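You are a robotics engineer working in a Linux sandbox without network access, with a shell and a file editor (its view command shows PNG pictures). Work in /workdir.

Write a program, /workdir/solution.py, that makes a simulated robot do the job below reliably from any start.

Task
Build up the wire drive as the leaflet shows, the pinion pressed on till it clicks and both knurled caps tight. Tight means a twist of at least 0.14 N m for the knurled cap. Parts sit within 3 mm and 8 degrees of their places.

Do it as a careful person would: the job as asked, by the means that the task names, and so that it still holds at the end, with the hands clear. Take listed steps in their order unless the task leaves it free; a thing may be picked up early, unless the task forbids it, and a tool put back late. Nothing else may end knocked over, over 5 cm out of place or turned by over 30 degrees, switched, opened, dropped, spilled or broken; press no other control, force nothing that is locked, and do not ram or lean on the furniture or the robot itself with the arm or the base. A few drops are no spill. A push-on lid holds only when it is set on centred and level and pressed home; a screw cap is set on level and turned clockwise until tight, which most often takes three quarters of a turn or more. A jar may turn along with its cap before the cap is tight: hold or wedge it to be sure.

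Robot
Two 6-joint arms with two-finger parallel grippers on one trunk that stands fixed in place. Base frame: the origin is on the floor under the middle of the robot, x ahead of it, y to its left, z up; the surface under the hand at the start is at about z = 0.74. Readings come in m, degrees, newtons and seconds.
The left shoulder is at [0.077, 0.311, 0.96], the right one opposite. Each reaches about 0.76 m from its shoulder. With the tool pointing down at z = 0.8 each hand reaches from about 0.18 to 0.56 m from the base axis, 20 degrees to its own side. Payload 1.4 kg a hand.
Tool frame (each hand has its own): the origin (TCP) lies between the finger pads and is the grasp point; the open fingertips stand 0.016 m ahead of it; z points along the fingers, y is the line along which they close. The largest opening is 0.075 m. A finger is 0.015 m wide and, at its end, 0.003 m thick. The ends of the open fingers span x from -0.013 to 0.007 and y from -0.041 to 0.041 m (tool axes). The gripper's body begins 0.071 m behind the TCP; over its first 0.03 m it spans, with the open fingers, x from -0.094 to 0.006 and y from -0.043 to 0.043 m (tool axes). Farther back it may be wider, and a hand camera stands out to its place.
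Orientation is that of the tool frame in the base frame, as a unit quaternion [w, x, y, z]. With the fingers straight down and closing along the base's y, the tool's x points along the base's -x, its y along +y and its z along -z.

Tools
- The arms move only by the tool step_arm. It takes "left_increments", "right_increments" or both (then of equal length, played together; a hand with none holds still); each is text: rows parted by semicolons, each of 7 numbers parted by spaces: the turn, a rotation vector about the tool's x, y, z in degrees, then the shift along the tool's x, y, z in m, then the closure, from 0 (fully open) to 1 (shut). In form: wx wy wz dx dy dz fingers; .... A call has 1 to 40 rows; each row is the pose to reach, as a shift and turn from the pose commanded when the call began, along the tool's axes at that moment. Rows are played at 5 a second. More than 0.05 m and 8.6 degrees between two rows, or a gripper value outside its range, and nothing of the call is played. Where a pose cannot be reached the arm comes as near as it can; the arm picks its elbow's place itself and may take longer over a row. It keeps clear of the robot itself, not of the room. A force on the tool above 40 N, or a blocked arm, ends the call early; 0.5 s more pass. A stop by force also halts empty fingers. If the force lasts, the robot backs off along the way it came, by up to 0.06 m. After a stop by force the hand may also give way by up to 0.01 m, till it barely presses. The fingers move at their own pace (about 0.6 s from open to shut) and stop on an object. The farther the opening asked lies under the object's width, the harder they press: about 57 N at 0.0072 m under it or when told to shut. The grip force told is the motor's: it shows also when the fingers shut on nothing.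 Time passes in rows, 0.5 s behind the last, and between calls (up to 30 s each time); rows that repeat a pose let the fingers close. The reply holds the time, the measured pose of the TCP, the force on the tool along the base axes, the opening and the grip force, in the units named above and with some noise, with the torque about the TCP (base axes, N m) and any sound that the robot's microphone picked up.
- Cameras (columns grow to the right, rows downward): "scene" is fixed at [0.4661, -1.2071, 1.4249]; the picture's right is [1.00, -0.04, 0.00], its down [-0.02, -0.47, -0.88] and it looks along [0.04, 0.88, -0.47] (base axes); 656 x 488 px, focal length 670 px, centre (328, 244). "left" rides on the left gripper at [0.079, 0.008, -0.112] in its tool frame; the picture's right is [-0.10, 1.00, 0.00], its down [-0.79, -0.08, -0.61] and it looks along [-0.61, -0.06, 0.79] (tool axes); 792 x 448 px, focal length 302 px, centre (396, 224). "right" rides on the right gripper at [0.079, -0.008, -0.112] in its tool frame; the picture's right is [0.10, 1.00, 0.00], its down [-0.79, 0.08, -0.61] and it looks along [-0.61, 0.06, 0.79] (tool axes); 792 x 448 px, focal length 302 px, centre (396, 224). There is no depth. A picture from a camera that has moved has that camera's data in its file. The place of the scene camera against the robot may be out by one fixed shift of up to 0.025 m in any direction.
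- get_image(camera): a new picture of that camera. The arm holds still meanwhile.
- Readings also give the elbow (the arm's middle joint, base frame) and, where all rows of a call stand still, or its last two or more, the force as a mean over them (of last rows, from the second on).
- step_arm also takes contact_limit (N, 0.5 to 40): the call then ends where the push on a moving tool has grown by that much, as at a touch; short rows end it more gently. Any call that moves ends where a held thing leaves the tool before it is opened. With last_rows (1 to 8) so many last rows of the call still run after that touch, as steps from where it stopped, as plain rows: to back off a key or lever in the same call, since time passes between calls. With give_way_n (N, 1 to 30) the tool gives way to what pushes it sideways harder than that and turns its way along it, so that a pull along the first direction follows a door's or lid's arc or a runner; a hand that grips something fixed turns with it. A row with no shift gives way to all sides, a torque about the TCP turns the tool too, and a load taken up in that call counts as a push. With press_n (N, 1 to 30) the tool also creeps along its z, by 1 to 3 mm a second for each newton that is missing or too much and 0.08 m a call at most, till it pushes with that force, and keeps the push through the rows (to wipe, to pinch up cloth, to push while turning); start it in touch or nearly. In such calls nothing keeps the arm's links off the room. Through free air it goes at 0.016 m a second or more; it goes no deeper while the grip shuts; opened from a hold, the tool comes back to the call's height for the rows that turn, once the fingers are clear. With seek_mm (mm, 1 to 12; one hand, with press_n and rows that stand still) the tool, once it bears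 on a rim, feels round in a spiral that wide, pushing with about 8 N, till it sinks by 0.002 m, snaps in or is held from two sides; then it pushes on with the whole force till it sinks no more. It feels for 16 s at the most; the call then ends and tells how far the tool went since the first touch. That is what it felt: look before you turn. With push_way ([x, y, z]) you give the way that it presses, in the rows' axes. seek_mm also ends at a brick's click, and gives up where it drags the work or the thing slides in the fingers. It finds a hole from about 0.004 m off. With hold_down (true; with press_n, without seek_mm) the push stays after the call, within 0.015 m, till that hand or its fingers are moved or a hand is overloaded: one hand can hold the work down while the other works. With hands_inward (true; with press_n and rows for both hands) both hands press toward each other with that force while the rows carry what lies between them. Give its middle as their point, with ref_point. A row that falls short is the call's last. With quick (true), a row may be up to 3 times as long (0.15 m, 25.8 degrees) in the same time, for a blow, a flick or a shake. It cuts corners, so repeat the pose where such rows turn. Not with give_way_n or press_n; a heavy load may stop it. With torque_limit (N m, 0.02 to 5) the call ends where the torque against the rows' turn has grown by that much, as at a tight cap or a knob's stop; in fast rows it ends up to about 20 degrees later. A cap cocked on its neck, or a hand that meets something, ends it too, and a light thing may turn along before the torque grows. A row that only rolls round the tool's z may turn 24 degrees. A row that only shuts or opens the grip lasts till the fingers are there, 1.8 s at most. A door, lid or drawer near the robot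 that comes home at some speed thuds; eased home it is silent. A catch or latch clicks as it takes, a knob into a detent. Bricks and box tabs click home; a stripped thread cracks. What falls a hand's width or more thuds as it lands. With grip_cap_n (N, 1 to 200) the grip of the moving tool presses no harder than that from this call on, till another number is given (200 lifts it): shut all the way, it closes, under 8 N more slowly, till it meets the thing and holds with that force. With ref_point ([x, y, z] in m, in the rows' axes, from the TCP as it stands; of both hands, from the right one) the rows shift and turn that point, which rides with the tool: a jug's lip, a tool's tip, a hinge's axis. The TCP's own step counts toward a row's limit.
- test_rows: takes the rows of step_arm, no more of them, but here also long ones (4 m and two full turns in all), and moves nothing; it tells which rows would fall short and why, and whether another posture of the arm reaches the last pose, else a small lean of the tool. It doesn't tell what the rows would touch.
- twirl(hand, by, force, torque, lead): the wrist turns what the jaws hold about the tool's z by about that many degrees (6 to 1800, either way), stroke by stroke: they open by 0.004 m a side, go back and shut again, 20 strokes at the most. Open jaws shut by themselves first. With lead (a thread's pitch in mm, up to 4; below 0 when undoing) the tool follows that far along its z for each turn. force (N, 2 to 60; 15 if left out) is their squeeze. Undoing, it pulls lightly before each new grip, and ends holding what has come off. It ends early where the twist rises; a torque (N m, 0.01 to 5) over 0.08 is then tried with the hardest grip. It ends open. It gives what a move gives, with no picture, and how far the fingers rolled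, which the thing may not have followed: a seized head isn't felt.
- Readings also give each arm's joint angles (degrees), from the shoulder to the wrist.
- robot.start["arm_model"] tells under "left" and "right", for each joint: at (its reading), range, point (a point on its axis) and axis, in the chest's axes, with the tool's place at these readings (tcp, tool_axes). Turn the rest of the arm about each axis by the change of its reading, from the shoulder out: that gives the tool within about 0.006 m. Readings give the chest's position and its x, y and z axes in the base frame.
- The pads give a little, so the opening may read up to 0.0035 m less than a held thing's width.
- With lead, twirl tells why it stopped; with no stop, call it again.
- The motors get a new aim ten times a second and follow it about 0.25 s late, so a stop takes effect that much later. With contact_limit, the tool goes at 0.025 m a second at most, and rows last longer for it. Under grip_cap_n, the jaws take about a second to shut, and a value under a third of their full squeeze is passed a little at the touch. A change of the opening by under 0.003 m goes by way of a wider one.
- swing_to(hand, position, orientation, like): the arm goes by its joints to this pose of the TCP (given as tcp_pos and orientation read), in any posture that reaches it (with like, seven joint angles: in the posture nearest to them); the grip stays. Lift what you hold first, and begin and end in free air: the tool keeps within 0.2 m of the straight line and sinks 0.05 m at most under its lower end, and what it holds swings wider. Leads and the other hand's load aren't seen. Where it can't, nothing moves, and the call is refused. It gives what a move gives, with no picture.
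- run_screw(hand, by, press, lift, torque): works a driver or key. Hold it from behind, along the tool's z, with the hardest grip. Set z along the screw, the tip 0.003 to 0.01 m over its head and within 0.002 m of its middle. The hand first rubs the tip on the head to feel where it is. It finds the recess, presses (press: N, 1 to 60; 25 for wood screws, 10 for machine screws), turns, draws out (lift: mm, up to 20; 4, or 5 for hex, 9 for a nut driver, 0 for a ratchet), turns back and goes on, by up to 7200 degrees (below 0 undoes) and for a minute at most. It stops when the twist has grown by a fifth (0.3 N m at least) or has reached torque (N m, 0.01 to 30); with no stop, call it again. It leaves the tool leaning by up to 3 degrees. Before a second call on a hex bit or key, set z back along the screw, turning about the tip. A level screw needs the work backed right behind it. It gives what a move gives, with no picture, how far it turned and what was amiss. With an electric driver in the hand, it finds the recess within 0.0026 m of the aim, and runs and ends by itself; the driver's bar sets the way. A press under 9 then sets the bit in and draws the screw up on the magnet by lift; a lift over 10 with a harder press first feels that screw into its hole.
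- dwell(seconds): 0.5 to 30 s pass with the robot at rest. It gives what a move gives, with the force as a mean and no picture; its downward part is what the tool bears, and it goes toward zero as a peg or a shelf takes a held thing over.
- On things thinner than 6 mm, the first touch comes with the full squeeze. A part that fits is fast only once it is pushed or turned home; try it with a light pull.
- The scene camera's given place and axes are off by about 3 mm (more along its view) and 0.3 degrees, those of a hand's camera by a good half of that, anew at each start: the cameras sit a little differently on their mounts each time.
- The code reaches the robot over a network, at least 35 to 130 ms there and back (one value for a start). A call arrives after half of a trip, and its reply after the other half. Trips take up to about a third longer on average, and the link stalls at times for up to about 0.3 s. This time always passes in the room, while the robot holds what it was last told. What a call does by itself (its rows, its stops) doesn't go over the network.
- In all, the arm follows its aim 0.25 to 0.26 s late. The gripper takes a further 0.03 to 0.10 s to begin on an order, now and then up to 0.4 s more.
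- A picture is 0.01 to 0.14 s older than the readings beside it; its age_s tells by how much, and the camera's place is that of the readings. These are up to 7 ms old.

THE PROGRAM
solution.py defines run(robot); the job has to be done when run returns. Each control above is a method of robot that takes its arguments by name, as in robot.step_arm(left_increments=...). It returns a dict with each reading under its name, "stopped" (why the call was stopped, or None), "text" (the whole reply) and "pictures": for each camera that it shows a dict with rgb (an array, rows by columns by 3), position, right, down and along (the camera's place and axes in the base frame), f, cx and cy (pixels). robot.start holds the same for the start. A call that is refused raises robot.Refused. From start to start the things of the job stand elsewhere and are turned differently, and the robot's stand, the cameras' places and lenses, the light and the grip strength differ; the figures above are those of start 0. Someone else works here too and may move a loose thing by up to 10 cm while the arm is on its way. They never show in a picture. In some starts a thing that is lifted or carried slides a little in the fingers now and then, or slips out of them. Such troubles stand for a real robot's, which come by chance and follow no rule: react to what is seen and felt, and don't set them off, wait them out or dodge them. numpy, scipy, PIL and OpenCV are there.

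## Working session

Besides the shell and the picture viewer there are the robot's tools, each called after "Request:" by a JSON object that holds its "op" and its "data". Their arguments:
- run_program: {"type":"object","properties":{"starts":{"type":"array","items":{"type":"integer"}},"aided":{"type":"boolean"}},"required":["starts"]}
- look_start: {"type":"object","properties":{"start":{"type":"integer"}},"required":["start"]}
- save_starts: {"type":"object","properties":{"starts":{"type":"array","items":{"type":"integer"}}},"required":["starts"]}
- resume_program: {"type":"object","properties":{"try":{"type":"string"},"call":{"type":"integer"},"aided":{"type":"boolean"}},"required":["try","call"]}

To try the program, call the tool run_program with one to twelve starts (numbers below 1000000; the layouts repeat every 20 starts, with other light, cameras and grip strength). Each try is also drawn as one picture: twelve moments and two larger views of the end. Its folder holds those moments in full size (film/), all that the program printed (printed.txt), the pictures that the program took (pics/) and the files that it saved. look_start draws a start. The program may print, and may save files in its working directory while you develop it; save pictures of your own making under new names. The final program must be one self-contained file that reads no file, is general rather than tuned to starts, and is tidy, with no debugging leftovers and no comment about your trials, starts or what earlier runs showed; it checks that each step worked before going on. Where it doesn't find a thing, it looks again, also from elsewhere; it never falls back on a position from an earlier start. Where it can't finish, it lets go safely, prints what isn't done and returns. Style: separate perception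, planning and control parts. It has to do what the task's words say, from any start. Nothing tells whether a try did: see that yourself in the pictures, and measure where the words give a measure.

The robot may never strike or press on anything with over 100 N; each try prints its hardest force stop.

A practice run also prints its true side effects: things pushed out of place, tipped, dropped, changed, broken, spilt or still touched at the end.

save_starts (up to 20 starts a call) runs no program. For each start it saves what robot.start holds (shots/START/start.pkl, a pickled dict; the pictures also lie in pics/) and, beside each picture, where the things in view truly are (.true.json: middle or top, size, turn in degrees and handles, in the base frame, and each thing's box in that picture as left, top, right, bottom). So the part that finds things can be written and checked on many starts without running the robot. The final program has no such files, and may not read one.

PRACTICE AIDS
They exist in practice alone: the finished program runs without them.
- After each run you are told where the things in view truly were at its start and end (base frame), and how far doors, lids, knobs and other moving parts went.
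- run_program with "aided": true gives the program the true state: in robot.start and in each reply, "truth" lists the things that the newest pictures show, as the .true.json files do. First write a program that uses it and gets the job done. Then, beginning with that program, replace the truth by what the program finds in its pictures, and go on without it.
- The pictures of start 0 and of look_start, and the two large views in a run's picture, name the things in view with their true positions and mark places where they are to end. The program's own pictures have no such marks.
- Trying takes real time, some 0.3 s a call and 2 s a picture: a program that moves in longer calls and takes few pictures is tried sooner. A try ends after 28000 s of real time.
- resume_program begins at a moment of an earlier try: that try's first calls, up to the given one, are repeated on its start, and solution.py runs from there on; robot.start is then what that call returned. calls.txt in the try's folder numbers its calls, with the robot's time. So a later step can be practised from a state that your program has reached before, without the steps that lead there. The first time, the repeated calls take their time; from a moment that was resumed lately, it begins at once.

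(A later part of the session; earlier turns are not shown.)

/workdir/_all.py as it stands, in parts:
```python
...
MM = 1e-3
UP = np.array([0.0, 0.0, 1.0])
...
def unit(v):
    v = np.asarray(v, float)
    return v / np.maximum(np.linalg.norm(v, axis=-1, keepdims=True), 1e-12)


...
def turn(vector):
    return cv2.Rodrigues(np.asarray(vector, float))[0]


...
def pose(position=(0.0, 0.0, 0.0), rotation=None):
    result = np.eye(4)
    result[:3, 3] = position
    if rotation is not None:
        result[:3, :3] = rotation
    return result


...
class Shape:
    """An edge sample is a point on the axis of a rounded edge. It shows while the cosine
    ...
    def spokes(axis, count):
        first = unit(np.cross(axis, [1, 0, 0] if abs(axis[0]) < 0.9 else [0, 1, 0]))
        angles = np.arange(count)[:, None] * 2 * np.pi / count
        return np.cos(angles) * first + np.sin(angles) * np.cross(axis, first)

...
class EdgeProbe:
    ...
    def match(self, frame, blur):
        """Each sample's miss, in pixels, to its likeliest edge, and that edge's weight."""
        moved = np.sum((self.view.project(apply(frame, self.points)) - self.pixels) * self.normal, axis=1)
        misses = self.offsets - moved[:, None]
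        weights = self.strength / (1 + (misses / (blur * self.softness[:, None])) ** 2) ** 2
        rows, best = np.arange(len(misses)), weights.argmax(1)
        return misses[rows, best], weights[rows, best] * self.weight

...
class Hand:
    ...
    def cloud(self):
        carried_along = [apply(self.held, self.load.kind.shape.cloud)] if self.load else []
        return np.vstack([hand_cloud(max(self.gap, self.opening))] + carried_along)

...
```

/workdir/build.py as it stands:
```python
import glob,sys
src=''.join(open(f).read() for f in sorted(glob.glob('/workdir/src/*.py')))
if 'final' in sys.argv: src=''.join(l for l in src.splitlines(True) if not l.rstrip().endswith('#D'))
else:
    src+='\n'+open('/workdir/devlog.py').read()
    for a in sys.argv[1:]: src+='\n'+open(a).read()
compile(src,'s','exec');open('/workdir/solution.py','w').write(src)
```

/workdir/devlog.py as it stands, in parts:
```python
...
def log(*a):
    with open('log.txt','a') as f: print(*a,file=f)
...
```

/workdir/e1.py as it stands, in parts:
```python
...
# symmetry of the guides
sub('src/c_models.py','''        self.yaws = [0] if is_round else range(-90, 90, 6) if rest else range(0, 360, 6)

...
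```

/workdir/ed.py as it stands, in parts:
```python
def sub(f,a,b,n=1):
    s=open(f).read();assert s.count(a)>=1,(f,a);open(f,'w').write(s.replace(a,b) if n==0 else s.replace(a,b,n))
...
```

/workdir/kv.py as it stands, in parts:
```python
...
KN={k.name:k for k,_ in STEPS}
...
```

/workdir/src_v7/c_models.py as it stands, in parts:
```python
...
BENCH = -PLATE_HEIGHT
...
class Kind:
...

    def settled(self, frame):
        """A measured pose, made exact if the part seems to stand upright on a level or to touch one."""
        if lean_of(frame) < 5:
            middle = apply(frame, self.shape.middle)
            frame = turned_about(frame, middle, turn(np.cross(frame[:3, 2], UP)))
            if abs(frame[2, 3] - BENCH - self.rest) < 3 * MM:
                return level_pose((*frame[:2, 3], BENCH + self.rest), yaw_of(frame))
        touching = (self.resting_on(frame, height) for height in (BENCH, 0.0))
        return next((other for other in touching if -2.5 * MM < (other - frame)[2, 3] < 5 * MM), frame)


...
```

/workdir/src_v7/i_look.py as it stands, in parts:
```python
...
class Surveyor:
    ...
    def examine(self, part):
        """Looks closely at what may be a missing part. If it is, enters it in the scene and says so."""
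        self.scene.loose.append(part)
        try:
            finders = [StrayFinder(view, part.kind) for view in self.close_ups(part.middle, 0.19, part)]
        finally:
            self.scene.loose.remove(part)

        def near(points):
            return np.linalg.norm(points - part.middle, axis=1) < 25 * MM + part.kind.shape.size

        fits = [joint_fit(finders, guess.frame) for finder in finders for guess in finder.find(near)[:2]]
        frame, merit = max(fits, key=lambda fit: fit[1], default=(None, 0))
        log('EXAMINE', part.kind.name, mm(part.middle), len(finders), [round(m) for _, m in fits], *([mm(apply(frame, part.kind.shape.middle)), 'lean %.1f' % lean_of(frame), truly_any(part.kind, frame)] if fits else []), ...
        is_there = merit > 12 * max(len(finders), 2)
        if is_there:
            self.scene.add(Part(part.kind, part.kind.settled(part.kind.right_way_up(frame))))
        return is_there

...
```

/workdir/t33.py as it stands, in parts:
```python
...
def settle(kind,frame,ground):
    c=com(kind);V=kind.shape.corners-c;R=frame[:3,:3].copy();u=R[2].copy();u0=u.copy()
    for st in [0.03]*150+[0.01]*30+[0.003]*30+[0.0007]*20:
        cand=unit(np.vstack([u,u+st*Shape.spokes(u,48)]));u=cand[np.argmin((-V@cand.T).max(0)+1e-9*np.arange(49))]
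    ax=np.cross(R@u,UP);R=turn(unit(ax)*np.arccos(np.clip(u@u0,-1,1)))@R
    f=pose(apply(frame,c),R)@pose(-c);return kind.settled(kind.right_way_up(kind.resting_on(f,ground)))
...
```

```bash
cd /workdir; cat t33.py; sed -n '/def done/,/def meets/p' src/b_shape.py
```

```text
from kv import *
import types,random
L=pickle.load(open('layouts.pkl','rb'));start=pickle.load(open('runs/007_start0/start.pkl','rb'))
C=Calibration({s:Chain(start,s) for s in('left','right')});C.housing=HTRUE;P=Planner(C)
def com(kind):
    hs=[ConvexHull(s[3]) for s in kind.shape.solids];w=np.array([h.volume for h in hs])
    return sum(a*s[3].mean(0) for a,s in zip(w,kind.shape.solids))/w.sum()
def settle(kind,frame,ground):
    c=com(kind);V=kind.shape.corners-c;R=frame[:3,:3].copy();u=R[2].copy();u0=u.copy()
    for st in [0.03]*150+[0.01]*30+[0.003]*30+[0.0007]*20:
        cand=unit(np.vstack([u,u+st*Shape.spokes(u,48)]));u=cand[np.argmin((-V@cand.T).max(0)+1e-9*np.arange(49))]
    ax=np.cross(R@u,UP);R=turn(unit(ax)*np.arccos(np.clip(u@u0,-1,1)))@R
    f=pose(apply(frame,c),R)@pose(-c);return kind.settled(kind.right_way_up(kind.resting_on(f,ground)))
def routes(m,p,S):
    park=inverse(HTRUE)@pose((0.25,0.46*(1 if m.side=='left' else -1),1.0),tool_rotation(20*(1 if m.side=='left' else -1),0));q=lambda T:P.postures(m.side,[T])[0][0]
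    a,b=m.source@m.grip.tool,m.target@m.grip.tool;w=m.grip.hold.width;bad=''
    if P.route(m.side,q(park),backed_off(a,0.045),hand_cloud(w+0.01),Terrain(S.things())) is None: bad+=' NOPATH1'
    cl=np.vstack([hand_cloud(w),apply(inverse(m.grip.tool),p.kind.shape.cloud)])
    if P.route(m.side,q(raised(a,p.rise-0.002)),raised(b,(p.kind.entry if m.target[2,3]>-0.01 else 0)+HOVER),cl,Terrain(S.things(p))) is None: bad+=' NOPATH2'
    return bad
def mkjob(S):
    job=Job.__new__(Job);job.scene=S;job.planner=P;job.rig=types.SimpleNamespace(terrain=lambda w=None:Terrain(S.things(w)));return job
def trial(seed,names):
    rnd=np.random.default_rng(seed);n=int(rnd.integers(20));idx=[i for i,(k,_) in enumerate(STEPS) if not names or any(a in k.name for a in names)];i=idx[seed%len(idx)]
    S=Scene();S.loose=tparts(L[n]);S.holders={p.kind:p.frame for p in S.loose if p.kind.rest}
    for p in S.loose: p.frame=p.kind.settled(p.frame)
    for k,pos in STEPS[:i]:
        ps=S.loose_of(k)
        if ps: S.loose.remove(ps[0])
        S.fitted.append(Part(k,pose(np.array(pos)*MM)))
    kind,pos=STEPS[i];seat=pose(np.array(pos)*MM)
    if not S.loose_of(kind): return
    p=S.loose_of(kind)[0];T=Terrain(S.things(p));src=p.middle
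    for _ in range(300):
        at=src+(seat[:3,3]-src)*rnd.uniform(0,1)+rnd.normal(0,0.025,3);ground=0.0 if HOUSING.gap(at[None]*(1,1,0))<=1e-4 else BENCH
        f=settle(kind,pose(at,Rotation.random(random_state=rnd).as_matrix())@pose(-kind.shape.middle),ground)
        if T.clearance(raised(f,1.5*MM)[None],kind.shape.cloud,0)[0]>0: break
    else: return
    p.frame=f;job=mkjob(S);out='%d L%d %s %s lean %.0f:'%(seed,n,kind.name,mm(p.middle).astype(int),lean_of(f));t=time.time();end='ENDLESS'
    S.loose=[q for q in S.loose]
    for it in range(6):
        q,m=job.plan(kind,seat)
        if q is not p: end='ok';break
        if not m:
            h=P.shove(p,Terrain(S.things(p)))
            if not h: end='STUCK';break
            out+=' hook%s sl%.0f'%(mm(h[2]).astype(int)[:2],180-lean_of(h[1]));p.frame=shifted(p.frame,h[2]*0.75);g=0.0 if HOUSING.gap(p.middle[None]*(1,1,0))<=1e-4 else BENCH;p.frame=settle(kind,p.frame,g);continue
        w=lambda F:180-lean_of(F@m.grip.tool)
        out+=' [%s h%d %d/%d sl %.0f>%.0f c%.0f%s'%(m.side[0],(kind.holds+kind.spare_holds).index(m.grip.hold),m.grip.yaw,m.grip.tilt,w(m.source),w(m.target),m.cost,routes(m,p,S))
        if np.allclose(m.target[:3,3],seat[:3,3]): out+=' seat]';end='ok';break
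        p.frame=m.target if lean_of(m.target)<0.1 else settle(kind,m.target,BENCH);out+=' %.0f>%.0f]'%(lean_of(m.target),lean_of(p.frame))
    print(out,end,'%.0fs'%(time.time()-t),flush=True)
if __name__=='__main__':
    for seed in range(int(sys.argv[1]),int(sys.argv[2]),2): trial(seed,sys.argv[3:])
    def done(self, spacing=4):
        self.cloud = np.vstack([self.skin(solid[3], spacing * MM) for solid in self.solids])
        rows = np.vstack(self.rows) if self.rows else np.zeros((0, 14))
        self.points, self.tangents, self.outward = rows[:, 0:3], rows[:, 3:6], rows[:, 6:9]
        self.radius, self.least, self.most, self.owner, self.softness = rows[:, 9:].T
        self.corners = np.vstack([solid[3] for solid in self.solids])
        self.middle = (self.corners.min(0) + self.corners.max(0)) / 2
        self.size = np.linalg.norm(self.corners - self.middle, axis=1).max()
        return self

    def edges(self, eye):
        """The point, the tangent and the softness of each sample that the eye sees."""
        sight = eye - self.points
        sight -= self.tangents * np.sum(sight * self.tangents, axis=1, keepdims=True)
        reach = np.linalg.norm(sight, axis=1, keepdims=True) + 1e-9
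        sight /= reach
        facing = np.sum(sight * self.outward, axis=1)
        side = np.cross(self.tangents, sight)
        side *= np.where(np.sum(side * self.outward, axis=1) < 0, -1.0, 1.0)[:, None]
        radius = self.radius[:, None]
        points = self.points + radius * unit(side + sight * radius / reach)
        seen = (facing > self.least) & (facing <= self.most)
        seen[seen] = ~self.hides(eye, points[seen], owner=self.owner[seen])
        return points[seen], self.tangents[seen], self.softness[seen]

    def hides(self, eye, points, margin=-0.3 * MM, owner=None):
        """Which points lie behind this shape, grown by the margin."""
        hidden = np.zeros(len(points), bool)
        rays = points - eye
        lengths = np.linalg.norm(rays, axis=1)
        for index, (planes, middle, size, _) in enumerate(self.solids):
            along = rays @ (middle - eye) / lengths
            near = np.sum((middle - eye) ** 2) - along ** 2 < (size + abs(margin)) ** 2
            near = np.flatnonzero(near & ~hidden if owner is None else near & ~hidden & (owner != index))
            if len(near):
                rate = rays[near] @ planes[:, :3].T
                rate[np.abs(rate) < 1e-12] = 1e-12
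                meets = (margin - planes[:, :3] @ eye - planes[:, 3]) / rate
                enters = np.where(rate < 0, meets, 0.0).max(1)
                leaves = np.where(rate > 0, meets, np.inf).min(1)
                hidden[near] = (enters < leaves) & (enters < 1 - 0.5 * MM / lengths[near])
        return hidden

    def gap(self, points):
        """Roughly the least distance of the points from this shape; below 0 if one lies within."""
        return min((points @ planes[:, :3].T + planes[:, 3]).max(1).min() for planes, *_ in self.solids)

    def meets(self, here, other, there):
```

```bash
cd /workdir; cat > en.py <<'EOF'
import re,glob,sys,collections,numpy as np
np.set_printoptions(precision=1,suppress=True)
C=collections.defaultdict(list);D=collections.defaultdict(list)
for d in sorted(glob.glob('runs/%s_*'%sys.argv[1])):
    k=None;n=0
    for l in open(d+'/log.txt'):
        m=re.match(r'STEP (.*?) (left|right) hold',l)
        if m or l.startswith(('END','TROUBLE')):
            if k and n: C[k].append(n)
            k=m and (m[1],m[2]);n=0
        if l.startswith('  entered') and k: n+=1
        if l.startswith('  down') and k: D[k].append([float(x) for x in re.findall(r'-?[\d.]+',l)][:3])
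for k in sorted(C): print(k,len(C[k]),dict(sorted(collections.Counter(C[k]).items())),np.mean(D[k],0) if D[k] else '',np.std(D[k],0) if D[k] else '')
EOF
python en.py '04[0-3]'; cat runs/04[0-3]_*/log.txt | grep ^TROUBLE | sed 's/ call.*//' | sort | uniq -c | sort -rn
```

```text
('blue wire guide', 'right') 35 {1: 27, 2: 4, 3: 3, 8: 1} [0.  0.3 0.1] [0.5 0.5 0.5]
('brass wire guide', 'right') 34 {1: 31, 2: 3} [-0.5 -0.  -0.2] [0.4 0.4 0.3]
('drive gear', 'left') 48 {1: 47, 3: 1} [-0.6 -0.  -0. ] [0.6 0.6 0.6]
('drive gear', 'right') 20 {1: 19, 2: 1} [-0.2 -0.1 -0.3] [0.4 0.5 0.3]
('feed roll', 'left') 59 {1: 50, 2: 5, 3: 3, 8: 1} [-0.3  0.3 -0.2] [0.7 0.6 0.5]
('feed roll', 'right') 10 {1: 10} [-0.5 -0.3 -0.6] [0.4 0.6 0.6]
('inlet pressure arm', 'left') 3 {1: 1, 2: 1, 3: 1} [-0.2 -0.7 -0.7] [1.2 0.9 0.7]
('inlet pressure arm', 'right') 31 {1: 29, 2: 2} [-0.4  0.1 -0.8] [0.6 0.6 0.5]
('knurled cap', 'left') 68 {1: 60, 2: 6, 3: 1, 8: 1}  
('outlet pressure arm', 'right') 33 {1: 32, 2: 1} [-0.2  0.7 -0.6] [0.6 0.6 0.6]
('pinion', 'left') 15 {1: 13, 2: 2}  
('pinion', 'right') 19 {1: 15, 2: 2, 3: 1, 5: 1}  
('tensioner', 'right') 66 {1: 57, 2: 8, 4: 1} [-0.7 -0.2  0.1] [0.7 0.6 0.7]
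     20 TROUBLE a pose is out of reach
     13 TROUBLE the part slipped out of the fingers
     12 TROUBLE the part is no longer where it was
      5 TROUBLE the fingers missed the part
      3 TROUBLE the part was not found
      3 TROUBLE the grip does not suit the part as it lies
      2 TROUBLE the part does not go onto its seat
      1 TROUBLE the arm fell short of its aim
      1 TROUBLE no grip suits the part
```

```bash
cd /workdir; grep -c "TROUBLE a pose is out" runs/04[0-3]_*/log.txt | grep -v ":0"; grep -c "TROUBLE the fingers missed" runs/04[0-3]_*/log.txt | grep -v ":0"; for d in runs/04[0-3]_*; do awk -v d=$d '/^STEP|^END|^STROKE/{if(n>=5 && (h~/cap|pinion/)) print d"\n"h buf; buf="";n=0;h=$0} /^  entered/{n++;buf=buf"\n"$0}' $d/log.txt; done | cut -c1-170
```

```text
runs/040_start102/log.txt:19
runs/042_start109/log.txt:1
runs/040_start105/log.txt:2
runs/041_start108/log.txt:1
runs/042_start109/log.txt:1
runs/043_start140/log.txt:1
runs/043_start141
STEP pinion right hold 0 0 -10 leans 0 0 yaws 150 -70 from [-60.9  62.8 -68. ] to [-14.   0.   0.] cost 8 call 31 t=59 cpu=19
  entered [-2.3 0.1 13.7|-0.0 0.4 0.1]
  entered [-0.4 0.7 12.6|0.0 0.1 0.0]
  entered [-3.3 0.1 13.9|0.6 0.2 -0.1]
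  entered [0.1 0.1 12.0|-0.1 0.4 -0.1]
  entered [-0.3 -0.1 7.5|-0.3 0.3 -0.1]
runs/043_start141
STEP knurled cap left hold 0 0 35 leans 0 0 yaws 10 -40 from [137.1 402.8 -68. ] to [  0.  -32.   22.6] cost 7 call 330 t=585 cpu=62
  entered [1.8 -1.2 7.2|-0.1 0.2 0.3]
  entered [-0.3 0.6 6.4|0.6 0.7 0.4]
  entered [-0.5 0.9 6.5|0.3 -0.3 0.3]
  entered [-0.2 -2.6 6.8|-0.2 -0.1 -0.1]
  entered [1.8 -1.2 7.4|-0.6 -1.0 0.0]
  entered [-0.3 -2.6 7.0|-0.4 -0.6 -0.2]
  entered [-3.7 -1.2 6.9|-0.4 -0.1 0.0]
  entered [-0.1 0.3 5.6|0.4 0.9 0.3]
```

```bash
cd /workdir; awk '/^STEP knurled cap.*call 330/{p=1} p&&/^STROKE/{exit} p' runs/043_start141/log.txt | grep -v -E "^  pic|^  housing" | sed -n '14,75p' | cut -c1-150
```

```text
  held 59 0.71 [0.0 -0.0 -0.3|0.1 0.1 -0.0] 0.71  0.73  
    l rows 4  miss [-2.4  1.1 -0.3] F [ 1.  -0.1  1.1] T [3. 0. 4.] gap 24.6 
  held 60 0.85 [0.1 -0.1 -0.0|0.0 0.1 0.0] 0.86  0.86  
  aligned [-4.1 -0.8 12.2|0.3 0.8 0.2]
    l rows 1  miss [-3.3  0.8  0.9] F [-2.8  2.5 -0.4] T [ 3.  3. -4.] gap 24.6 
  aligned [-1.0 0.6 11.6|0.2 0.4 0.2]
    l rows 1  miss [-2.8  1.1  0.4] F [-2.3  2.4 -0.6] T [2. 1. 2.] gap 24.6 
  aligned [-0.3 0.5 9.9|0.2 0.4 0.2]
    l rows 4 {'contact_limit': 14} miss [-0.6  0.1  3. ] F [ 0.4 -0.4  2.1] T [6. 3. 2.] gap 24.6 
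  held 59 0.82 [0.2 -0.1 -0.0|-0.0 0.1 0.0] 0.84  0.84  
  entered [1.8 -1.2 7.2|-0.1 0.2 0.3]
    l rows 4  miss [ 0.2  0.3 -2.2] F [-2.2  1.3 -1.7] T [-1. -4. -1.] gap 24.6 
    l rows 4  miss [-1.3  1.1 -1.1] F [ 2.  -2.   0.2] T [1. 4. 0.] gap 24.6 
  held 59 0.85 [0.1 -0.1 -0.1|-0.0 0.0 0.0] 0.85  0.85  
  aligned [-1.5 1.5 10.0|0.3 0.6 0.3]
    l rows 1  miss [-0.9  1.   0.5] F [-2.4  1.1  0. ] T [1. 3. 0.] gap 24.6 
  aligned [0.6 0.7 11.7|0.1 0.4 0.2]
    l rows 1  miss [-1.6  1.9 -2.4] F [ 3.4 -2.   0. ] T [-6.  4.  1.] gap 24.6 
  aligned [-0.9 1.1 7.4|0.2 0.3 0.1]
    l rows 1  miss [-0.2  1.1 -0.9] F [-2.1  2.  -0.9] T [-5. -1. -1.] gap 24.6 
    l rows 4 {'contact_limit': 14} miss [-0.5  1.5  1.2] F [-0.3  0.3  1. ] T [ 1.  3. -1.] gap 24.6 
  held 59 0.81 [-0.0 -0.0 -0.0|0.4 0.6 0.0] 0.83  0.84  
  entered [-0.3 0.6 6.4|0.6 0.7 0.4]
    l rows 3  miss [ 0.3  1.1 -4.1] F [ 0.4 -0.6 -1.6] T [-3. -7. -3.] gap 24.6 
    l rows 4  miss [-0.6  1.4 -0.3] F [-0.1  0.4  0.2] T [2. 1. 2.] gap 24.6 
  held 59 0.82 [0.0 0.0 -0.1|-0.1 -0.2 -0.0] 0.83  0.82  
  aligned [-1.3 0.3 11.3|0.1 0.2 0.0]
    l rows 1  miss [-0.2  0.3  0.1] F [-2.7  3.4 -0.2] T [-2. -4.  0.] gap 24.6 
  aligned [0.9 -0.2 11.0|0.1 0.0 0.0]
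    l rows 1  miss [ 0.8 -0.1  1.1] F [-1.8  1.7 -0.4] T [-1. -1. -2.] gap 24.6 
  aligned [1.0 -0.3 11.3|0.1 0.0 0.0]
    l rows 1  miss [ 0.   0.3 -0. ] F [ 0.9 -0.1  0.6] T [-1.  0.  2.] gap 24.6 
    l rows 3 {'contact_limit': 14} miss [1.  1.4 2.8] F [ 0.5 -0.8  1.3] T [3. 1. 2.] gap 24.6 
  held 59 0.87 [0.1 -0.1 -0.1|-0.1 -0.1 0.0] 0.88  0.88  
  entered [-0.5 0.9 6.5|0.3 -0.3 0.3]
    l rows 4  miss [ 0.2  0.6 -2.4] F [ 0.   0.2 -0.8] T [-1. -3. -1.] gap 24.6 
    l rows 4  miss [-2.3  0.8 -1.2] F [ 2.7 -1.1  0.6] T [ 3.  3. -1.] gap 24.6 
  held 59 0.88 [0.1 0.0 -0.0|0.0 -0.0 -0.0] 0.88  0.88  
  aligned [-3.6 -0.8 9.7|0.2 0.3 -0.1]
    l rows 1  miss [-0.3 -0.9  1.9] F [-3.   2.1 -0.2] T [-4. -4. -3.] gap 24.6 
  aligned [2.2 -0.9 13.5|-0.2 -0.2 0.0]
    l rows 1  miss [-2.   0.5 -2. ] F [ 4.5 -2.4  0.7] T [-1.  2. -1.] gap 24.6 
  aligned [-1.8 1.2 6.8|0.3 0.4 -0.1]
    l rows 1  miss [-1.1 -0.3 -0.1] F [-2.3  2.  -0.6] T [ 2. -2.  4.] gap 24.6 
    l rows 5 {'contact_limit': 14} miss [-0.3  0.1  2.5] F [-0.5  1.7  4.4] T [5. 1. 3.] gap 24.6 
  held 59 0.86 [-0.0 -0.1 -0.0|-0.0 -0.0 -0.0] 0.86  0.86  
  entered [-0.2 -2.6 6.8|-0.2 -0.1 -0.1]
    l rows 4  miss [ 0.  -0.1 -2.4] F [-2.3  1.2 -0.6] T [ 5. -3. -4.] gap 24.6 
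    l rows 4  miss [-1.   1.  -0.7] F [-0.7  0.1 -0.4] T [-2. -1. -3.] gap 24.6 
  held 59 0.89 [0.2 0.1 -0.0|0.0 -0.1 -0.0] 0.89  0.89  
  aligned [-1.4 0.1 10.4|0.2 0.2 0.1]
    l rows 1  miss [-1.7  1.2 -1.3] F [-2.2  0.7 -0.6] T [-3. -3.  1.] gap 24.6 
  aligned [-0.4 1.3 9.8|0.3 0.2 0.1]
    l rows 1  miss [0.  0.1 1.5] F [-2.5  2.2  0.4] T [-1. -4. -1.] gap 24.6 
  aligned [1.4 -0.8 12.8|-0.0 -0.1 -0.1]
    l rows 1  miss [-1.8  0.5 -1.8] F [-1.7  1.3  0.1] T [5. 0. 3.] gap 24.6 
    l rows 3 {'contact_limit': 14} miss [ 0.8 -1.   1.6] F [-2.8  2.6 -0.3] T [ 0.  0. -2.] gap 24.6 
  held 59 0.79 [0.1 -0.1 0.0|-0.3 -0.6 -0.0] 0.82  0.86  
  entered [1.8 -1.2 7.4|-0.6 -1.0 0.0]
    l rows 3  miss [ 0.2 -0.  -2.3] F [-1.2  0.3 -0.6] T [-1. -2.  1.] gap 24.6 
    l rows 4  miss [-1.5  1.   0.7] F [ 1.8 -1.5  0.6] T [ 7.  0. -3.] gap 24.6 
  held 59 0.83 [0.2 -0.1 0.0|-0.4 -0.6 -0.0] 0.85  0.86  
```

```bash
cd /workdir; export OMP_NUM_THREADS=1 OPENBLAS_NUM_THREADS=1; ulimit -v 2500000; cp -r src src_v8; PYTHONPATH=. python - <<'EOF'
from ed import *
sub('src/c_models.py','''    def settled(self, frame):
''','''    def would_topple(self, frame):
        """Whether the part would tip over from this pose if it had nothing to lean on."""
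        arms = (self.shape.cloud.mean(0) - self.shape.corners) @ frame[:3, :3].T
        heights = [[np.max(arms @ turn(np.radians(angle) * axis)[2]) for angle in (0, 12, 24)]
                   for axis in Shape.spokes(UP, 12)]
        return np.any(np.all(np.diff(heights) < -0.5 * MM, axis=1))

    def settled(self, frame):
''')
sub('src/i_look.py','''        is_there = merit > 12 * max(len(finders), 2)
''','''        is_there = merit > 0 and merit > (22 if part.kind.would_topple(frame) else 12) * max(len(finders), 2)
''')
sub('src/i_look.py','''        """Looks closely at what may be a missing part. If it is, enters it in the scene and says so."""
''','''        """Looks closely at what may be a missing part. If it is, enters it in the scene and says so.
        An unlikely pose takes more proof."""
''')
EOF
cat ed.py; cat > t43.py <<'EOF'
from t33 import *
rnd=np.random.default_rng(0)
for kind in KN.values():
    n=0
    for _ in range(40):
        f=settle(kind,pose((0,0,0),Rotation.random(random_state=rnd).as_matrix()),BENCH)
        n+=kind.would_topple(pose(rotation=turn(rnd.normal(0,np.radians(3),3)))@f)
    print(kind.name,n,[a for a in range(0,181,10) if kind.would_topple(pose(rotation=turn(np.radians(a)*unit((1,0.3,0)))))])
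EOF
head -12 dev2.py; timeout 500 python t43.py
```

```text
def sub(f,a,b,n=1):
    s=open(f).read();assert s.count(a)>=1,(f,a);open(f,'w').write(s.replace(a,b) if n==0 else s.replace(a,b,n))
def between(f,a,b,new):
    s=open(f).read();i=s.index(a);j=s.index(b,i) if b else len(s);open(f,'w').write(s[:i]+new+s[j:])
from dev import *
np.set_printoptions(precision=1,suppress=True,linewidth=200)
KINDS=dict(pinion=PINION,gear=GEAR,roll=ROLL,cap=CAP,blue=BLUE_GUIDE,brass=BRASS_GUIDE,inlet=INLET_ARM,outlet=OUTLET_ARM,tensioner=TENSIONER)
HTRUE=pose((0.52,-0.05,0.808))
def tframe(t):
    k=[v for n,v in KINDS.items() if n in t['name']][0]
    yaw=0 if k.is_round else t['yaw']+90
    off={INLET_ARM:(0.0122,-0.0292),OUTLET_ARM:(0.0122,0.0292),TENSIONER:(-0.0445,0)}.get(k,(0,0))
    half={PINION:10.3,GEAR:11,ROLL:6,CAP:8.3,BLUE_GUIDE:8.7,BRASS_GUIDE:8.7,INLET_ARM:16.3,OUTLET_ARM:16.3,TENSIONER:11}[k]
    return k,inverse(HTRUE)@level_pose(t['centre'],yaw)@pose((*off,-half*MM))
def tparts(truth): return [Part(*tframe(t)) for t in truth or () if any(n in t['name'] for n in KINDS)]
pinion 3 [20, 30, 40, 50, 70, 150]
drive gear 2 [20, 30, 40, 50, 60, 100, 110, 120]
feed roll 0 [20, 30, 40, 50, 60, 120, 130, 140, 150, 160]
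blue wire guide 0 [20, 30, 40, 50, 60, 70, 100, 110, 120, 130, 140, 150, 160]
brass wire guide 0 [30, 40, 50, 60, 70, 100, 110, 120, 130, 140, 150, 160]
knurled cap 0 [20, 30, 40, 50, 70, 130, 140, 150, 160]
inlet pressure arm 3 [10, 20, 30, 40, 50, 60, 70, 80, 100, 110, 120, 130, 140, 150, 160]
outlet pressure arm 5 [20, 30, 40, 50, 60, 70, 80, 90, 100, 110, 120, 130, 140, 150, 160]
tensioner 3 [30, 40, 50, 60, 70, 80, 90, 100, 110, 120, 130, 140]
```

```bash
cd /workdir; python build.py final; wc -l solution.py; awk 'length>120' solution.py; grep -n -E "\blog\(|keep\(|truly|#D|open\(|pickle|clock|\bmm\(|mmd|truth" solution.py; python -m pyflakes solution.py 2>&1 | head; sed -n 1,40p solution.py
```

```text
2400 solution.py
835:        logs = np.log(view.image + 8) @ np.float32([[1 / 3, 1, 0], [1 / 3, -1, 1], [1 / 3, 0, -1]])
1212:        """The joint readings at which the tool truly stands at these poses, and which can be reached."""
1583:        """The longest clockwise turn of a cap about its axis: the hand, the tool's pose at the start,
python3.13: No module named pyflakes
"""Builds up the wire drive as its leaflet shows.

The hands' cameras find the housing and the parts by fitting edge models to their pictures, and every
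sight of the housing also corrects the arms' readings. Each part is gripped so that the same grip suits
its seat, measured in the fingers, lowered onto its pin or into its slot, and checked. The pinion is
pressed on till it clicks, and the caps are screwed down till they stand a firm twist. A part that has
been moved or has fallen is looked for anew, and stood up again if need be.

In this file: geometry and models, perception, planning, control, and the job itself.
"""

import contextlib
import copy
import functools
import itertools

import cv2
import numpy as np
from scipy import fft
from scipy.spatial import ConvexHull
from scipy.spatial.transform import Rotation

MM = 1e-3
UP = np.array([0.0, 0.0, 1.0])


# ----------------------------------------------------------------------------
# Geometry. Poses are 4 x 4 matrices; lengths are in m, and angles in degrees
# except within rotation vectors.
# ----------------------------------------------------------------------------

def unit(v):
    v = np.asarray(v, float)
    return v / np.maximum(np.linalg.norm(v, axis=-1, keepdims=True), 1e-12)


def wrap(angle):
    return (angle + 180.0) % 360.0 - 180.0
```

Request:
{"op": "run_program", "data": {"starts": [160,161,162,163,164,165,166,167,168,169,170,171]}}

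```text
start 160: the program ran to its end; ended at 856 s after 472 calls; force stops 0; side effects: none; picture: runs/045_start160/film.png
truly, at the start (base frame, m): brass wire guide middle [0.49, -0.235, 0.766], turned -90.0 degrees; blue wire guide middle [0.49, -0.295, 0.766], turned -90.0 degrees; drive gear middle [0.429, 0.21, 0.751], turned -58.0 degrees; feed roll middle [0.441, 0.043, 0.746], turned -86.0 degrees; inlet pressure arm middle [0.632, -0.236, 0.756], turned -100.0 degrees; tensioner middle [0.452, -0.426, 0.751], turned 146.0 degrees; drive gear middle [0.525, 0.18, 0.751], turned -112.0 degrees; feed roll middle [0.592, 0.178, 0.746], turned -76.0 degrees; outlet pressure arm middle [0.625, -0.413, 0.756], turned -111.0 degrees; tensioner middle [0.556, -0.295, 0.751], turned 156.0 degrees; motor pinion middle [0.438, 0.101, 0.75], turned -95.0 degrees; knurled cap middle [0.47, 0.285, 0.748], turned -114.0 degrees; knurled cap middle [0.658, 0.375, 0.748], turned -64.0 degrees
truly, at the end (base frame, m): brass wire guide middle [0.539, -0.05, 0.817], turned -90.0 degrees; blue wire guide middle [0.539, 0.042, 0.817], turned -90.0 degrees; drive gear middle [0.52, -0.082, 0.819], turned -77.0 degrees; feed roll middle [0.52, -0.082, 0.823], turned -106.0 degrees; inlet pressure arm middle [0.56, -0.008, 0.824], turned -91.0 degrees; tensioner middle [0.555, 0.018, 0.834], turned -90.0 degrees; drive gear middle [0.52, -0.018, 0.819], turned -131.0 degrees; feed roll middle [0.52, -0.018, 0.823], turned -116.0 degrees; outlet pressure arm middle [0.56, -0.092, 0.824], turned -90.0 degrees; tensioner middle [0.555, -0.118, 0.834], turned -90.0 degrees; motor pinion middle [0.506, -0.05, 0.819], turned -115.0 degrees; knurled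 cap middle [0.52, -0.018, 0.839], turned -153.0 degrees; knurled cap middle [0.52, -0.082, 0.839], turned -113.0 degrees

start 161: the program ran to its end; ended at 829 s after 438 calls; force stops 0; side effects: none; picture: runs/045_start161/film.png
truly, at the start (base frame, m): brass wire guide middle [0.49, -0.235, 0.766], turned -90.0 degrees; blue wire guide middle [0.49, -0.295, 0.766], turned -90.0 degrees; drive gear middle [0.412, 0.193, 0.751], turned -112.0 degrees; feed roll middle [0.564, 0.145, 0.746], turned -94.0 degrees; inlet pressure arm middle [0.616, -0.213, 0.756], turned -116.0 degrees; tensioner middle [0.463, -0.384, 0.751], turned -157.0 degrees; drive gear middle [0.502, 0.266, 0.751], turned -124.0 degrees; feed roll middle [0.643, 0.189, 0.746], turned -92.0 degrees; outlet pressure arm middle [0.638, -0.322, 0.756], turned -77.0 degrees; tensioner middle [0.565, -0.33, 0.751], turned -176.0 degrees; motor pinion middle [0.458, 0.014, 0.75], turned -67.0 degrees; knurled cap middle [0.581, 0.22, 0.748], turned -75.0 degrees; knurled cap middle [0.661, 0.354, 0.748], turned -99.0 degrees
truly, at the end (base frame, m): brass wire guide middle [0.539, -0.05, 0.817], turned -90.0 degrees; blue wire guide middle [0.539, 0.042, 0.817], turned -90.0 degrees; drive gear middle [0.52, -0.082, 0.819], turned -145.0 degrees; feed roll middle [0.519, -0.083, 0.823], turned -118.0 degrees; inlet pressure arm middle [0.559, -0.008, 0.824], turned -88.0 degrees; tensioner middle [0.555, 0.018, 0.834], turned -90.0 degrees; drive gear middle [0.52, -0.018, 0.819], turned -154.0 degrees; feed roll middle [0.52, -0.018, 0.823], turned -141.0 degrees; outlet pressure arm middle [0.56, -0.092, 0.824], turned -90.0 degrees; tensioner middle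 [0.555, -0.118, 0.834], turned -90.0 degrees; motor pinion middle [0.506, -0.05, 0.819], turned 73.0 degrees; knurled cap middle [0.52, -0.018, 0.839], turned -95.0 degrees; knurled cap middle [0.52, -0.082, 0.839], turned -148.0 degrees

start 162: the program ran to its end; ended at 781 s after 432 calls; force stops 0; side effects: none; picture: runs/045_start162/film.png
truly, at the start (base frame, m): brass wire guide middle [0.49, -0.235, 0.766], turned -90.0 degrees; blue wire guide middle [0.49, -0.295, 0.766], turned -90.0 degrees; drive gear middle [0.466, 0.221, 0.751], turned -60.0 degrees; feed roll middle [0.55, 0.125, 0.746], turned -77.0 degrees; tensioner middle [0.495, -0.456, 0.751], turned 170.0 degrees; drive gear middle [0.475, 0.298, 0.751], turned -99.0 degrees; feed roll middle [0.61, 0.213, 0.746], turned -89.0 degrees; outlet pressure arm middle [0.705, -0.311, 0.756], turned -93.0 degrees; tensioner middle [0.602, -0.427, 0.751], turned 158.0 degrees; motor pinion middle [0.443, 0.12, 0.75], turned -124.0 degrees; knurled cap middle [0.536, 0.297, 0.748], turned -95.0 degrees; knurled cap middle [0.513, 0.357, 0.748], turned -72.0 degrees
truly, at the end (base frame, m): brass wire guide middle [0.539, -0.05, 0.817], turned -90.0 degrees; blue wire guide middle [0.539, 0.042, 0.817], turned -89.0 degrees; drive gear middle [0.52, -0.018, 0.819], turned -80.0 degrees; feed roll middle [0.52, -0.017, 0.823], turned -115.0 degrees; inlet pressure arm middle [0.56, -0.008, 0.824], turned -90.0 degrees; tensioner middle [0.555, 0.017, 0.834], turned -91.0 degrees; drive gear middle [0.52, -0.082, 0.819], turned -140.0 degrees; feed roll middle [0.52, -0.083, 0.823], turned -121.0 degrees; outlet pressure arm middle [0.56, -0.092, 0.824],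 turned -90.0 degrees; tensioner middle [0.555, -0.118, 0.834], turned -91.0 degrees; motor pinion middle [0.506, -0.05, 0.819], turned -144.0 degrees; knurled cap middle [0.52, -0.082, 0.839], turned -135.0 degrees; knurled cap middle [0.52, -0.018, 0.839], turned -114.0 degrees

start 163: the program ran to its end; ended at 931 s after 498 calls; force stops 0; side effects: none; picture: runs/045_start163/film.png
truly, at the start (base frame, m): brass wire guide middle [0.49, -0.235, 0.766], turned -90.0 degrees; blue wire guide middle [0.49, -0.295, 0.766], turned -90.0 degrees; drive gear middle [0.545, 0.119, 0.751], turned -81.0 degrees; feed roll middle [0.627, 0.133, 0.746], turned -82.0 degrees; inlet pressure arm middle [0.572, -0.27, 0.756], turned -77.0 degrees; tensioner middle [0.417, -0.287, 0.751], turned -152.0 degrees; drive gear middle [0.387, 0.185, 0.751], turned -107.0 degrees; feed roll middle [0.569, 0.217, 0.746], turned -107.0 degrees; outlet pressure arm middle [0.708, -0.339, 0.756], turned -70.0 degrees; tensioner middle [0.564, -0.389, 0.751], turned 165.0 degrees; motor pinion middle [0.435, 0.119, 0.75], turned -95.0 degrees; knurled cap middle [0.474, 0.238, 0.748], turned -96.0 degrees; knurled cap middle [0.546, 0.303, 0.748], turned -94.0 degrees
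truly, at the end (base frame, m): brass wire guide middle [0.539, -0.05, 0.817], turned -90.0 degrees; blue wire guide middle [0.539, 0.042, 0.817], turned -91.0 degrees; drive gear middle [0.52, -0.018, 0.819], turned -102.0 degrees; feed roll middle [0.52, -0.083, 0.823], turned -102.0 degrees; inlet pressure arm middle [0.559, -0.008, 0.824], turned -88.0 degrees; tensioner middle [0.555, 0.018, 0.834], turned -90.0 degrees; drive gear middle [0.52, -0.082, 0.819], turned -137.0 degrees; feed roll middle [0.519, -0.017, 0.823], turned -158.0 degrees; outlet pressure arm middle [0.559, -0.091, 0.824], turned -91.0 degrees; tensioner middle [0.555, -0.118, 0.834], turned -90.0 degrees; motor pinion middle [0.506, -0.05, 0.819], turned -115.0 degrees; knurled cap middle [0.52, -0.082, 0.839], turned -125.0 degrees; knurled cap middle [0.52, -0.018, 0.839], turned -134.0 degrees

start 164: the program ran to its end; ended at 1048 s after 532 calls; force stops 0; side effects: none; picture: runs/045_start164/film.png
truly, at the start (base frame, m): brass wire guide middle [0.49, -0.235, 0.766], turned -90.0 degrees; blue wire guide middle [0.49, -0.295, 0.766], turned -90.0 degrees; drive gear middle [0.494, 0.217, 0.751], turned -115.0 degrees; feed roll middle [0.563, 0.148, 0.746], turned -97.0 degrees; inlet pressure arm middle [0.627, -0.138, 0.756], turned -92.0 degrees; tensioner middle [0.458, -0.414, 0.751], turned -177.0 degrees; drive gear middle [0.439, 0.284, 0.751], turned -82.0 degrees; feed roll middle [0.666, 0.159, 0.746], turned -78.0 degrees; outlet pressure arm middle [0.576, -0.292, 0.756], turned -74.0 degrees; tensioner middle [0.612, -0.421, 0.751], turned -179.0 degrees; motor pinion middle [0.417, 0.144, 0.75], turned -121.0 degrees; knurled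 cap middle [0.5, 0.28, 0.748], turned -105.0 degrees; knurled cap middle [0.572, 0.287, 0.748], turned -112.0 degrees
truly, at the end (base frame, m): brass wire guide middle [0.539, -0.05, 0.817], turned -90.0 degrees; blue wire guide middle [0.539, 0.042, 0.817], turned -91.0 degrees; drive gear middle [0.52, -0.018, 0.819], turned -142.0 degrees; feed roll middle [0.52, -0.018, 0.823], turned -119.0 degrees; inlet pressure arm middle [0.559, -0.008, 0.824], turned -89.0 degrees; tensioner middle [0.555, 0.018, 0.834], turned -90.0 degrees; drive gear middle [0.52, -0.082, 0.819], turned -122.0 degrees; feed roll middle [0.52, -0.082, 0.823], turned -108.0 degrees; outlet pressure arm middle [0.56, -0.092, 0.824], turned -90.0 degrees; tensioner middle [0.555, -0.118, 0.834], turned -91.0 degrees; motor pinion middle [0.506, -0.05, 0.819], turned -145.0 degrees; knurled cap middle [0.52, -0.082, 0.839], turned -145.0 degrees; knurled cap middle [0.52, -0.018, 0.839], turned -151.0 degrees

start 165: the program ran to its end; ended at 840 s after 471 calls; force stops 0; side effects: none; picture: runs/045_start165/film.png
truly, at the start (base frame, m): brass wire guide middle [0.49, -0.235, 0.766], turned -90.0 degrees; blue wire guide middle [0.49, -0.295, 0.766], turned -90.0 degrees; drive gear middle [0.38, 0.168, 0.751], turned -104.0 degrees; feed roll middle [0.457, 0.003, 0.746], turned -59.0 degrees; inlet pressure arm middle [0.571, -0.249, 0.756], turned -83.0 degrees; tensioner middle [0.439, -0.38, 0.751], turned 175.0 degrees; drive gear middle [0.507, 0.289, 0.751], turned -106.0 degrees; feed roll middle [0.642, 0.228, 0.746], turned -54.0 degrees; outlet pressure arm middle [0.602, -0.399, 0.756], turned -86.0 degrees; tensioner middle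 [0.512, -0.408, 0.751], turned 161.0 degrees; motor pinion middle [0.611, 0.026, 0.75], turned -116.0 degrees; knurled cap middle [0.535, 0.201, 0.748], turned -65.0 degrees; knurled cap middle [0.707, 0.298, 0.748], turned -121.0 degrees
truly, at the end (base frame, m): brass wire guide middle [0.539, -0.05, 0.817], turned -90.0 degrees; blue wire guide middle [0.539, 0.042, 0.817], turned -89.0 degrees; drive gear middle [0.52, -0.018, 0.819], turned -114.0 degrees; feed roll middle [0.52, -0.083, 0.823], turned -99.0 degrees; inlet pressure arm middle [0.559, -0.008, 0.824], turned -89.0 degrees; tensioner middle [0.555, 0.018, 0.834], turned -90.0 degrees; drive gear middle [0.52, -0.082, 0.819], turned -145.0 degrees; feed roll middle [0.519, -0.018, 0.823], turned -114.0 degrees; outlet pressure arm middle [0.56, -0.092, 0.824], turned -90.0 degrees; tensioner middle [0.555, -0.118, 0.834], turned -90.0 degrees; motor pinion middle [0.506, -0.05, 0.819], turned -132.0 degrees; knurled cap middle [0.52, -0.018, 0.839], turned -85.0 degrees; knurled cap middle [0.52, -0.082, 0.839], turned -162.0 degrees

start 166: the program ran to its end; ended at 784 s after 429 calls; force stops 0; side effects: none; picture: runs/045_start166/film.png
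truly, at the start (base frame, m): brass wire guide middle [0.49, -0.235, 0.766], turned -90.0 degrees; blue wire guide middle [0.49, -0.295, 0.766], turned -90.0 degrees; drive gear middle [0.415, 0.218, 0.751], turned -70.0 degrees; feed roll middle [0.436, 0.075, 0.746], turned -88.0 degrees; inlet pressure arm middle [0.701, -0.213, 0.756], turned -90.0 degrees; tensioner middle [0.466, -0.391, 0.751], turned -171.0 degrees; drive gear middle [0.448, 0.291, 0.751], turned -74.0 degrees; feed roll middle [0.651, 0.186, 0.746], turned -76.0 degrees; outlet pressure arm middle [0.579, -0.265, 0.756], turned -65.0 degrees; tensioner middle [0.573, -0.41, 0.751], turned 165.0 degrees; motor pinion middle [0.468, 0.142, 0.75], turned -129.0 degrees; knurled cap middle [0.582, 0.213, 0.748], turned -128.0 degrees; knurled cap middle [0.568, 0.312, 0.748], turned -103.0 degrees
truly, at the end (base frame, m): brass wire guide middle [0.539, -0.05, 0.817], turned -90.0 degrees; blue wire guide middle [0.539, 0.042, 0.817], turned -90.0 degrees; drive gear middle [0.52, -0.082, 0.819], turned -100.0 degrees; feed roll middle [0.519, -0.018, 0.823], turned -106.0 degrees; inlet pressure arm middle [0.559, -0.008, 0.824], turned -88.0 degrees; tensioner middle [0.555, 0.018, 0.834], turned -90.0 degrees; drive gear middle [0.52, -0.018, 0.819], turned -103.0 degrees; feed roll middle [0.52, -0.083, 0.823], turned -107.0 degrees; outlet pressure arm middle [0.561, -0.092, 0.824], turned -89.0 degrees; tensioner middle [0.554, -0.118, 0.834], turned -90.0 degrees; motor pinion middle [0.506, -0.05, 0.819], turned -149.0 degrees; knurled cap middle [0.52, -0.018, 0.839], turned -163.0 degrees; knurled cap middle [0.52, -0.082, 0.839], turned -144.0 degrees

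start 167: the program ran to its end; ended at 890 s after 475 calls; force stops 0; side effects: none; picture: runs/045_start167/film.png
truly, at the start (base frame, m): brass wire guide middle [0.49, -0.235, 0.766], turned -90.0 degrees; blue wire guide middle [0.49, -0.295, 0.766], turned -90.0 degrees; drive gear middle [0.361, 0.182, 0.751], turned -54.0 degrees; feed roll middle [0.555, 0.138, 0.746], turned -96.0 degrees; inlet pressure arm middle [0.599, -0.241, 0.756], turned -96.0 degrees; tensioner middle [0.377, -0.359, 0.751], turned -161.0 degrees; drive gear middle [0.444, 0.253, 0.751], turned -64.0 degrees; feed roll middle [0.582, 0.217, 0.746], turned -78.0 degrees; outlet pressure arm middle [0.711, -0.331, 0.756], turned -88.0 degrees; tensioner middle [0.507, -0.406, 0.751], turned 149.0 degrees; motor pinion middle [0.405, 0.116, 0.75], turned -98.0 degrees; knurled cap middle [0.685, 0.265, 0.748], turned -92.0 degrees; knurled cap middle [0.659, 0.337, 0.748], turned -121.0 degrees
truly, at the end (base frame, m): brass wire guide middle [0.539, -0.05, 0.817], turned -90.0 degrees; blue wire guide middle [0.539, 0.042, 0.817], turned -89.0 degrees; drive gear middle [0.52, -0.082, 0.819], turned -81.0 degrees; feed roll middle [0.52, -0.018, 0.823], turned -136.0 degrees; inlet pressure arm middle [0.56, -0.009, 0.824], turned -90.0 degrees; tensioner middle [0.555, 0.017, 0.834], turned -91.0 degrees; drive gear middle [0.52, -0.018, 0.819], turned -94.0 degrees; feed roll middle [0.519, -0.082, 0.823], turned -107.0 degrees; outlet pressure arm middle [0.56, -0.092, 0.824], turned -90.0 degrees; tensioner middle [0.554, -0.118, 0.834], turned -90.0 degrees; motor pinion middle [0.506, -0.05, 0.819], turned -128.0 degrees; knurled cap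 middle [0.52, -0.082, 0.839], turned -132.0 degrees; knurled cap middle [0.52, -0.018, 0.839], turned -161.0 degrees

start 168: the program ran to its end; ended at 861 s after 453 calls; force stops 0; side effects: none; picture: runs/045_start168/film.png
truly, at the start (base frame, m): brass wire guide middle [0.49, -0.235, 0.766], turned -90.0 degrees; blue wire guide middle [0.49, -0.295, 0.766], turned -90.0 degrees; drive gear middle [0.564, 0.17, 0.751], turned -108.0 degrees; feed roll middle [0.433, 0.012, 0.746], turned -84.0 degrees; inlet pressure arm middle [0.702, -0.264, 0.756], turned -117.0 degrees; tensioner middle [0.353, -0.272, 0.751], turned -146.0 degrees; drive gear middle [0.45, 0.286, 0.751], turned -68.0 degrees; feed roll middle [0.631, 0.254, 0.746], turned -80.0 degrees; outlet pressure arm middle [0.603, -0.289, 0.756], turned -128.0 degrees; tensioner middle [0.463, -0.397, 0.751], turned 176.0 degrees; motor pinion middle [0.438, 0.107, 0.75], turned -126.0 degrees; knurled cap middle [0.576, 0.274, 0.748], turned -79.0 degrees; knurled cap middle [0.461, 0.356, 0.748], turned -98.0 degrees
truly, at the end (base frame, m): brass wire guide middle [0.539, -0.05, 0.817], turned -90.0 degrees; blue wire guide middle [0.539, 0.042, 0.817], turned -90.0 degrees; drive gear middle [0.52, -0.082, 0.819], turned -137.0 degrees; feed roll middle [0.52, -0.018, 0.823], turned -75.0 degrees; inlet pressure arm middle [0.56, -0.009, 0.824], turned -90.0 degrees; tensioner middle [0.555, 0.018, 0.834], turned -90.0 degrees; drive gear middle [0.52, -0.018, 0.819], turned -108.0 degrees; feed roll middle [0.52, -0.082, 0.823], turned -119.0 degrees; outlet pressure arm middle [0.56, -0.092, 0.824], turned -89.0 degrees; tensioner middle [0.555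, -0.118, 0.834], turned -90.0 degrees; motor pinion middle [0.506, -0.05, 0.819], turned -133.0 degrees; knurled cap middle [0.52, -0.018, 0.839], turned -114.0 degrees; knurled cap middle [0.52, -0.082, 0.839], turned -148.0 degrees

start 169: the program ran to its end; ended at 819 s after 444 calls; force stops 0; side effects: none; picture: runs/045_start169/film.png
truly, at the start (base frame, m): brass wire guide middle [0.49, -0.235, 0.766], turned -90.0 degrees; blue wire guide middle [0.49, -0.295, 0.766], turned -90.0 degrees; drive gear middle [0.412, 0.132, 0.751], turned -96.0 degrees; feed roll middle [0.554, 0.117, 0.746], turned -80.0 degrees; inlet pressure arm middle [0.62, -0.231, 0.756], turned -78.0 degrees; tensioner middle [0.399, -0.31, 0.751], turned 155.0 degrees; drive gear middle [0.395, 0.239, 0.751], turned -124.0 degrees; feed roll middle [0.585, 0.185, 0.746], turned -93.0 degrees; outlet pressure arm middle [0.621, -0.387, 0.756], turned -81.0 degrees; tensioner middle [0.496, -0.405, 0.751], turned -163.0 degrees; motor pinion middle [0.491, 0.146, 0.75], turned -53.0 degrees; knurled cap middle [0.643, 0.313, 0.748], turned -56.0 degrees; knurled cap middle [0.537, 0.354, 0.748], turned -75.0 degrees
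truly, at the end (base frame, m): brass wire guide middle [0.539, -0.05, 0.817], turned -90.0 degrees; blue wire guide middle [0.539, 0.042, 0.817], turned -90.0 degrees; drive gear middle [0.52, -0.018, 0.819], turned -116.0 degrees; feed roll middle [0.52, -0.018, 0.823], turned -120.0 degrees; inlet pressure arm middle [0.56, -0.008, 0.824], turned -90.0 degrees; tensioner middle [0.555, -0.117, 0.834], turned -89.0 degrees; drive gear middle [0.52, -0.082, 0.819], turned -155.0 degrees; feed roll middle [0.519, -0.083, 0.823], turned -123.0 degrees; outlet pressure arm middle [0.56, -0.092, 0.824], turned -90.0 degrees; tensioner middle [0.555, 0.018, 0.834], turned -90.0 degrees; motor pinion middle [0.506, -0.05, 0.819], turned -73.0 degrees; knurled cap middle [0.52, -0.082, 0.839], turned -96.0 degrees; knurled cap middle [0.52, -0.018, 0.839], turned -115.0 degrees

start 170: the program ran to its end; ended at 830 s after 492 calls; force stops 0; side effects: none; picture: runs/045_start170/film.png
truly, at the start (base frame, m): brass wire guide middle [0.49, -0.235, 0.766], turned -90.0 degrees; blue wire guide middle [0.49, -0.295, 0.766], turned -90.0 degrees; drive gear middle [0.434, 0.092, 0.751], turned -93.0 degrees; feed roll middle [0.618, 0.082, 0.746], turned -66.0 degrees; inlet pressure arm middle [0.695, -0.234, 0.756], turned -116.0 degrees; tensioner middle [0.412, -0.398, 0.751], turned 151.0 degrees; drive gear middle [0.434, 0.323, 0.751], turned -76.0 degrees; feed roll middle [0.64, 0.202, 0.746], turned -93.0 degrees; outlet pressure arm middle [0.669, -0.4, 0.756], turned -76.0 degrees; tensioner middle [0.503, -0.388, 0.751], turned -171.0 degrees; motor pinion middle [0.574, 0.18, 0.75], turned -102.0 degrees; knurled cap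 middle [0.507, 0.278, 0.748], turned -117.0 degrees; knurled cap middle [0.495, 0.374, 0.748], turned -73.0 degrees
truly, at the end (base frame, m): brass wire guide middle [0.539, -0.05, 0.817], turned -90.0 degrees; blue wire guide middle [0.539, 0.042, 0.817], turned -90.0 degrees; drive gear middle [0.52, -0.018, 0.819], turned -113.0 degrees; feed roll middle [0.52, -0.082, 0.823], turned -62.0 degrees; inlet pressure arm middle [0.559, -0.008, 0.824], turned -89.0 degrees; tensioner middle [0.555, -0.119, 0.834], turned -91.0 degrees; drive gear middle [0.52, -0.082, 0.819], turned -118.0 degrees; feed roll middle [0.52, -0.018, 0.823], turned -143.0 degrees; outlet pressure arm middle [0.559, -0.092, 0.824], turned -91.0 degrees; tensioner middle [0.555, 0.018, 0.834], turned -90.0 degrees; motor pinion middle [0.506, -0.05, 0.819], turned -132.0 degrees; knurled cap middle [0.52, -0.082, 0.839], turned -157.0 degrees; knurled cap middle [0.52, -0.018, 0.839], turned -137.0 degrees

start 171: the program ran to its end; ended at 840 s after 455 calls; force stops 0; side effects: none; picture: runs/045_start171/film.png
truly, at the start (base frame, m): brass wire guide middle [0.49, -0.235, 0.766], turned -90.0 degrees; blue wire guide middle [0.49, -0.295, 0.766], turned -90.0 degrees; drive gear middle [0.372, 0.14, 0.751], turned -100.0 degrees; inlet pressure arm middle [0.592, -0.271, 0.756], turned -102.0 degrees; tensioner middle [0.416, -0.373, 0.751], turned 172.0 degrees; drive gear middle [0.555, 0.218, 0.751], turned -88.0 degrees; feed roll middle [0.657, 0.233, 0.746], turned -62.0 degrees; outlet pressure arm middle [0.637, -0.399, 0.756], turned -116.0 degrees; tensioner middle [0.566, -0.453, 0.751], turned -176.0 degrees; motor pinion middle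 [0.477, 0.116, 0.75], turned -107.0 degrees; knurled cap middle [0.512, 0.283, 0.748], turned -61.0 degrees; knurled cap middle [0.511, 0.387, 0.748], turned -119.0 degrees
truly, at the end (base frame, m): brass wire guide middle [0.539, -0.05, 0.817], turned -90.0 degrees; blue wire guide middle [0.539, 0.042, 0.817], turned -88.0 degrees; drive gear middle [0.52, -0.018, 0.819], turned -126.0 degrees; feed roll middle [0.519, -0.018, 0.823], turned -127.0 degrees; inlet pressure arm middle [0.559, -0.008, 0.824], turned -89.0 degrees; tensioner middle [0.555, -0.118, 0.834], turned -90.0 degrees; drive gear middle [0.52, -0.082, 0.819], turned -123.0 degrees; feed roll middle [0.52, -0.083, 0.823], turned -98.0 degrees; outlet pressure arm middle [0.56, -0.092, 0.824], turned -90.0 degrees; tensioner middle [0.555, 0.018, 0.834], turned -90.0 degrees; motor pinion middle [0.506, -0.05, 0.819], turned -117.0 degrees; knurled cap middle [0.52, -0.082, 0.839], turned -101.0 degrees; knurled cap middle [0.52, -0.018, 0.839], turned -168.0 degrees
```

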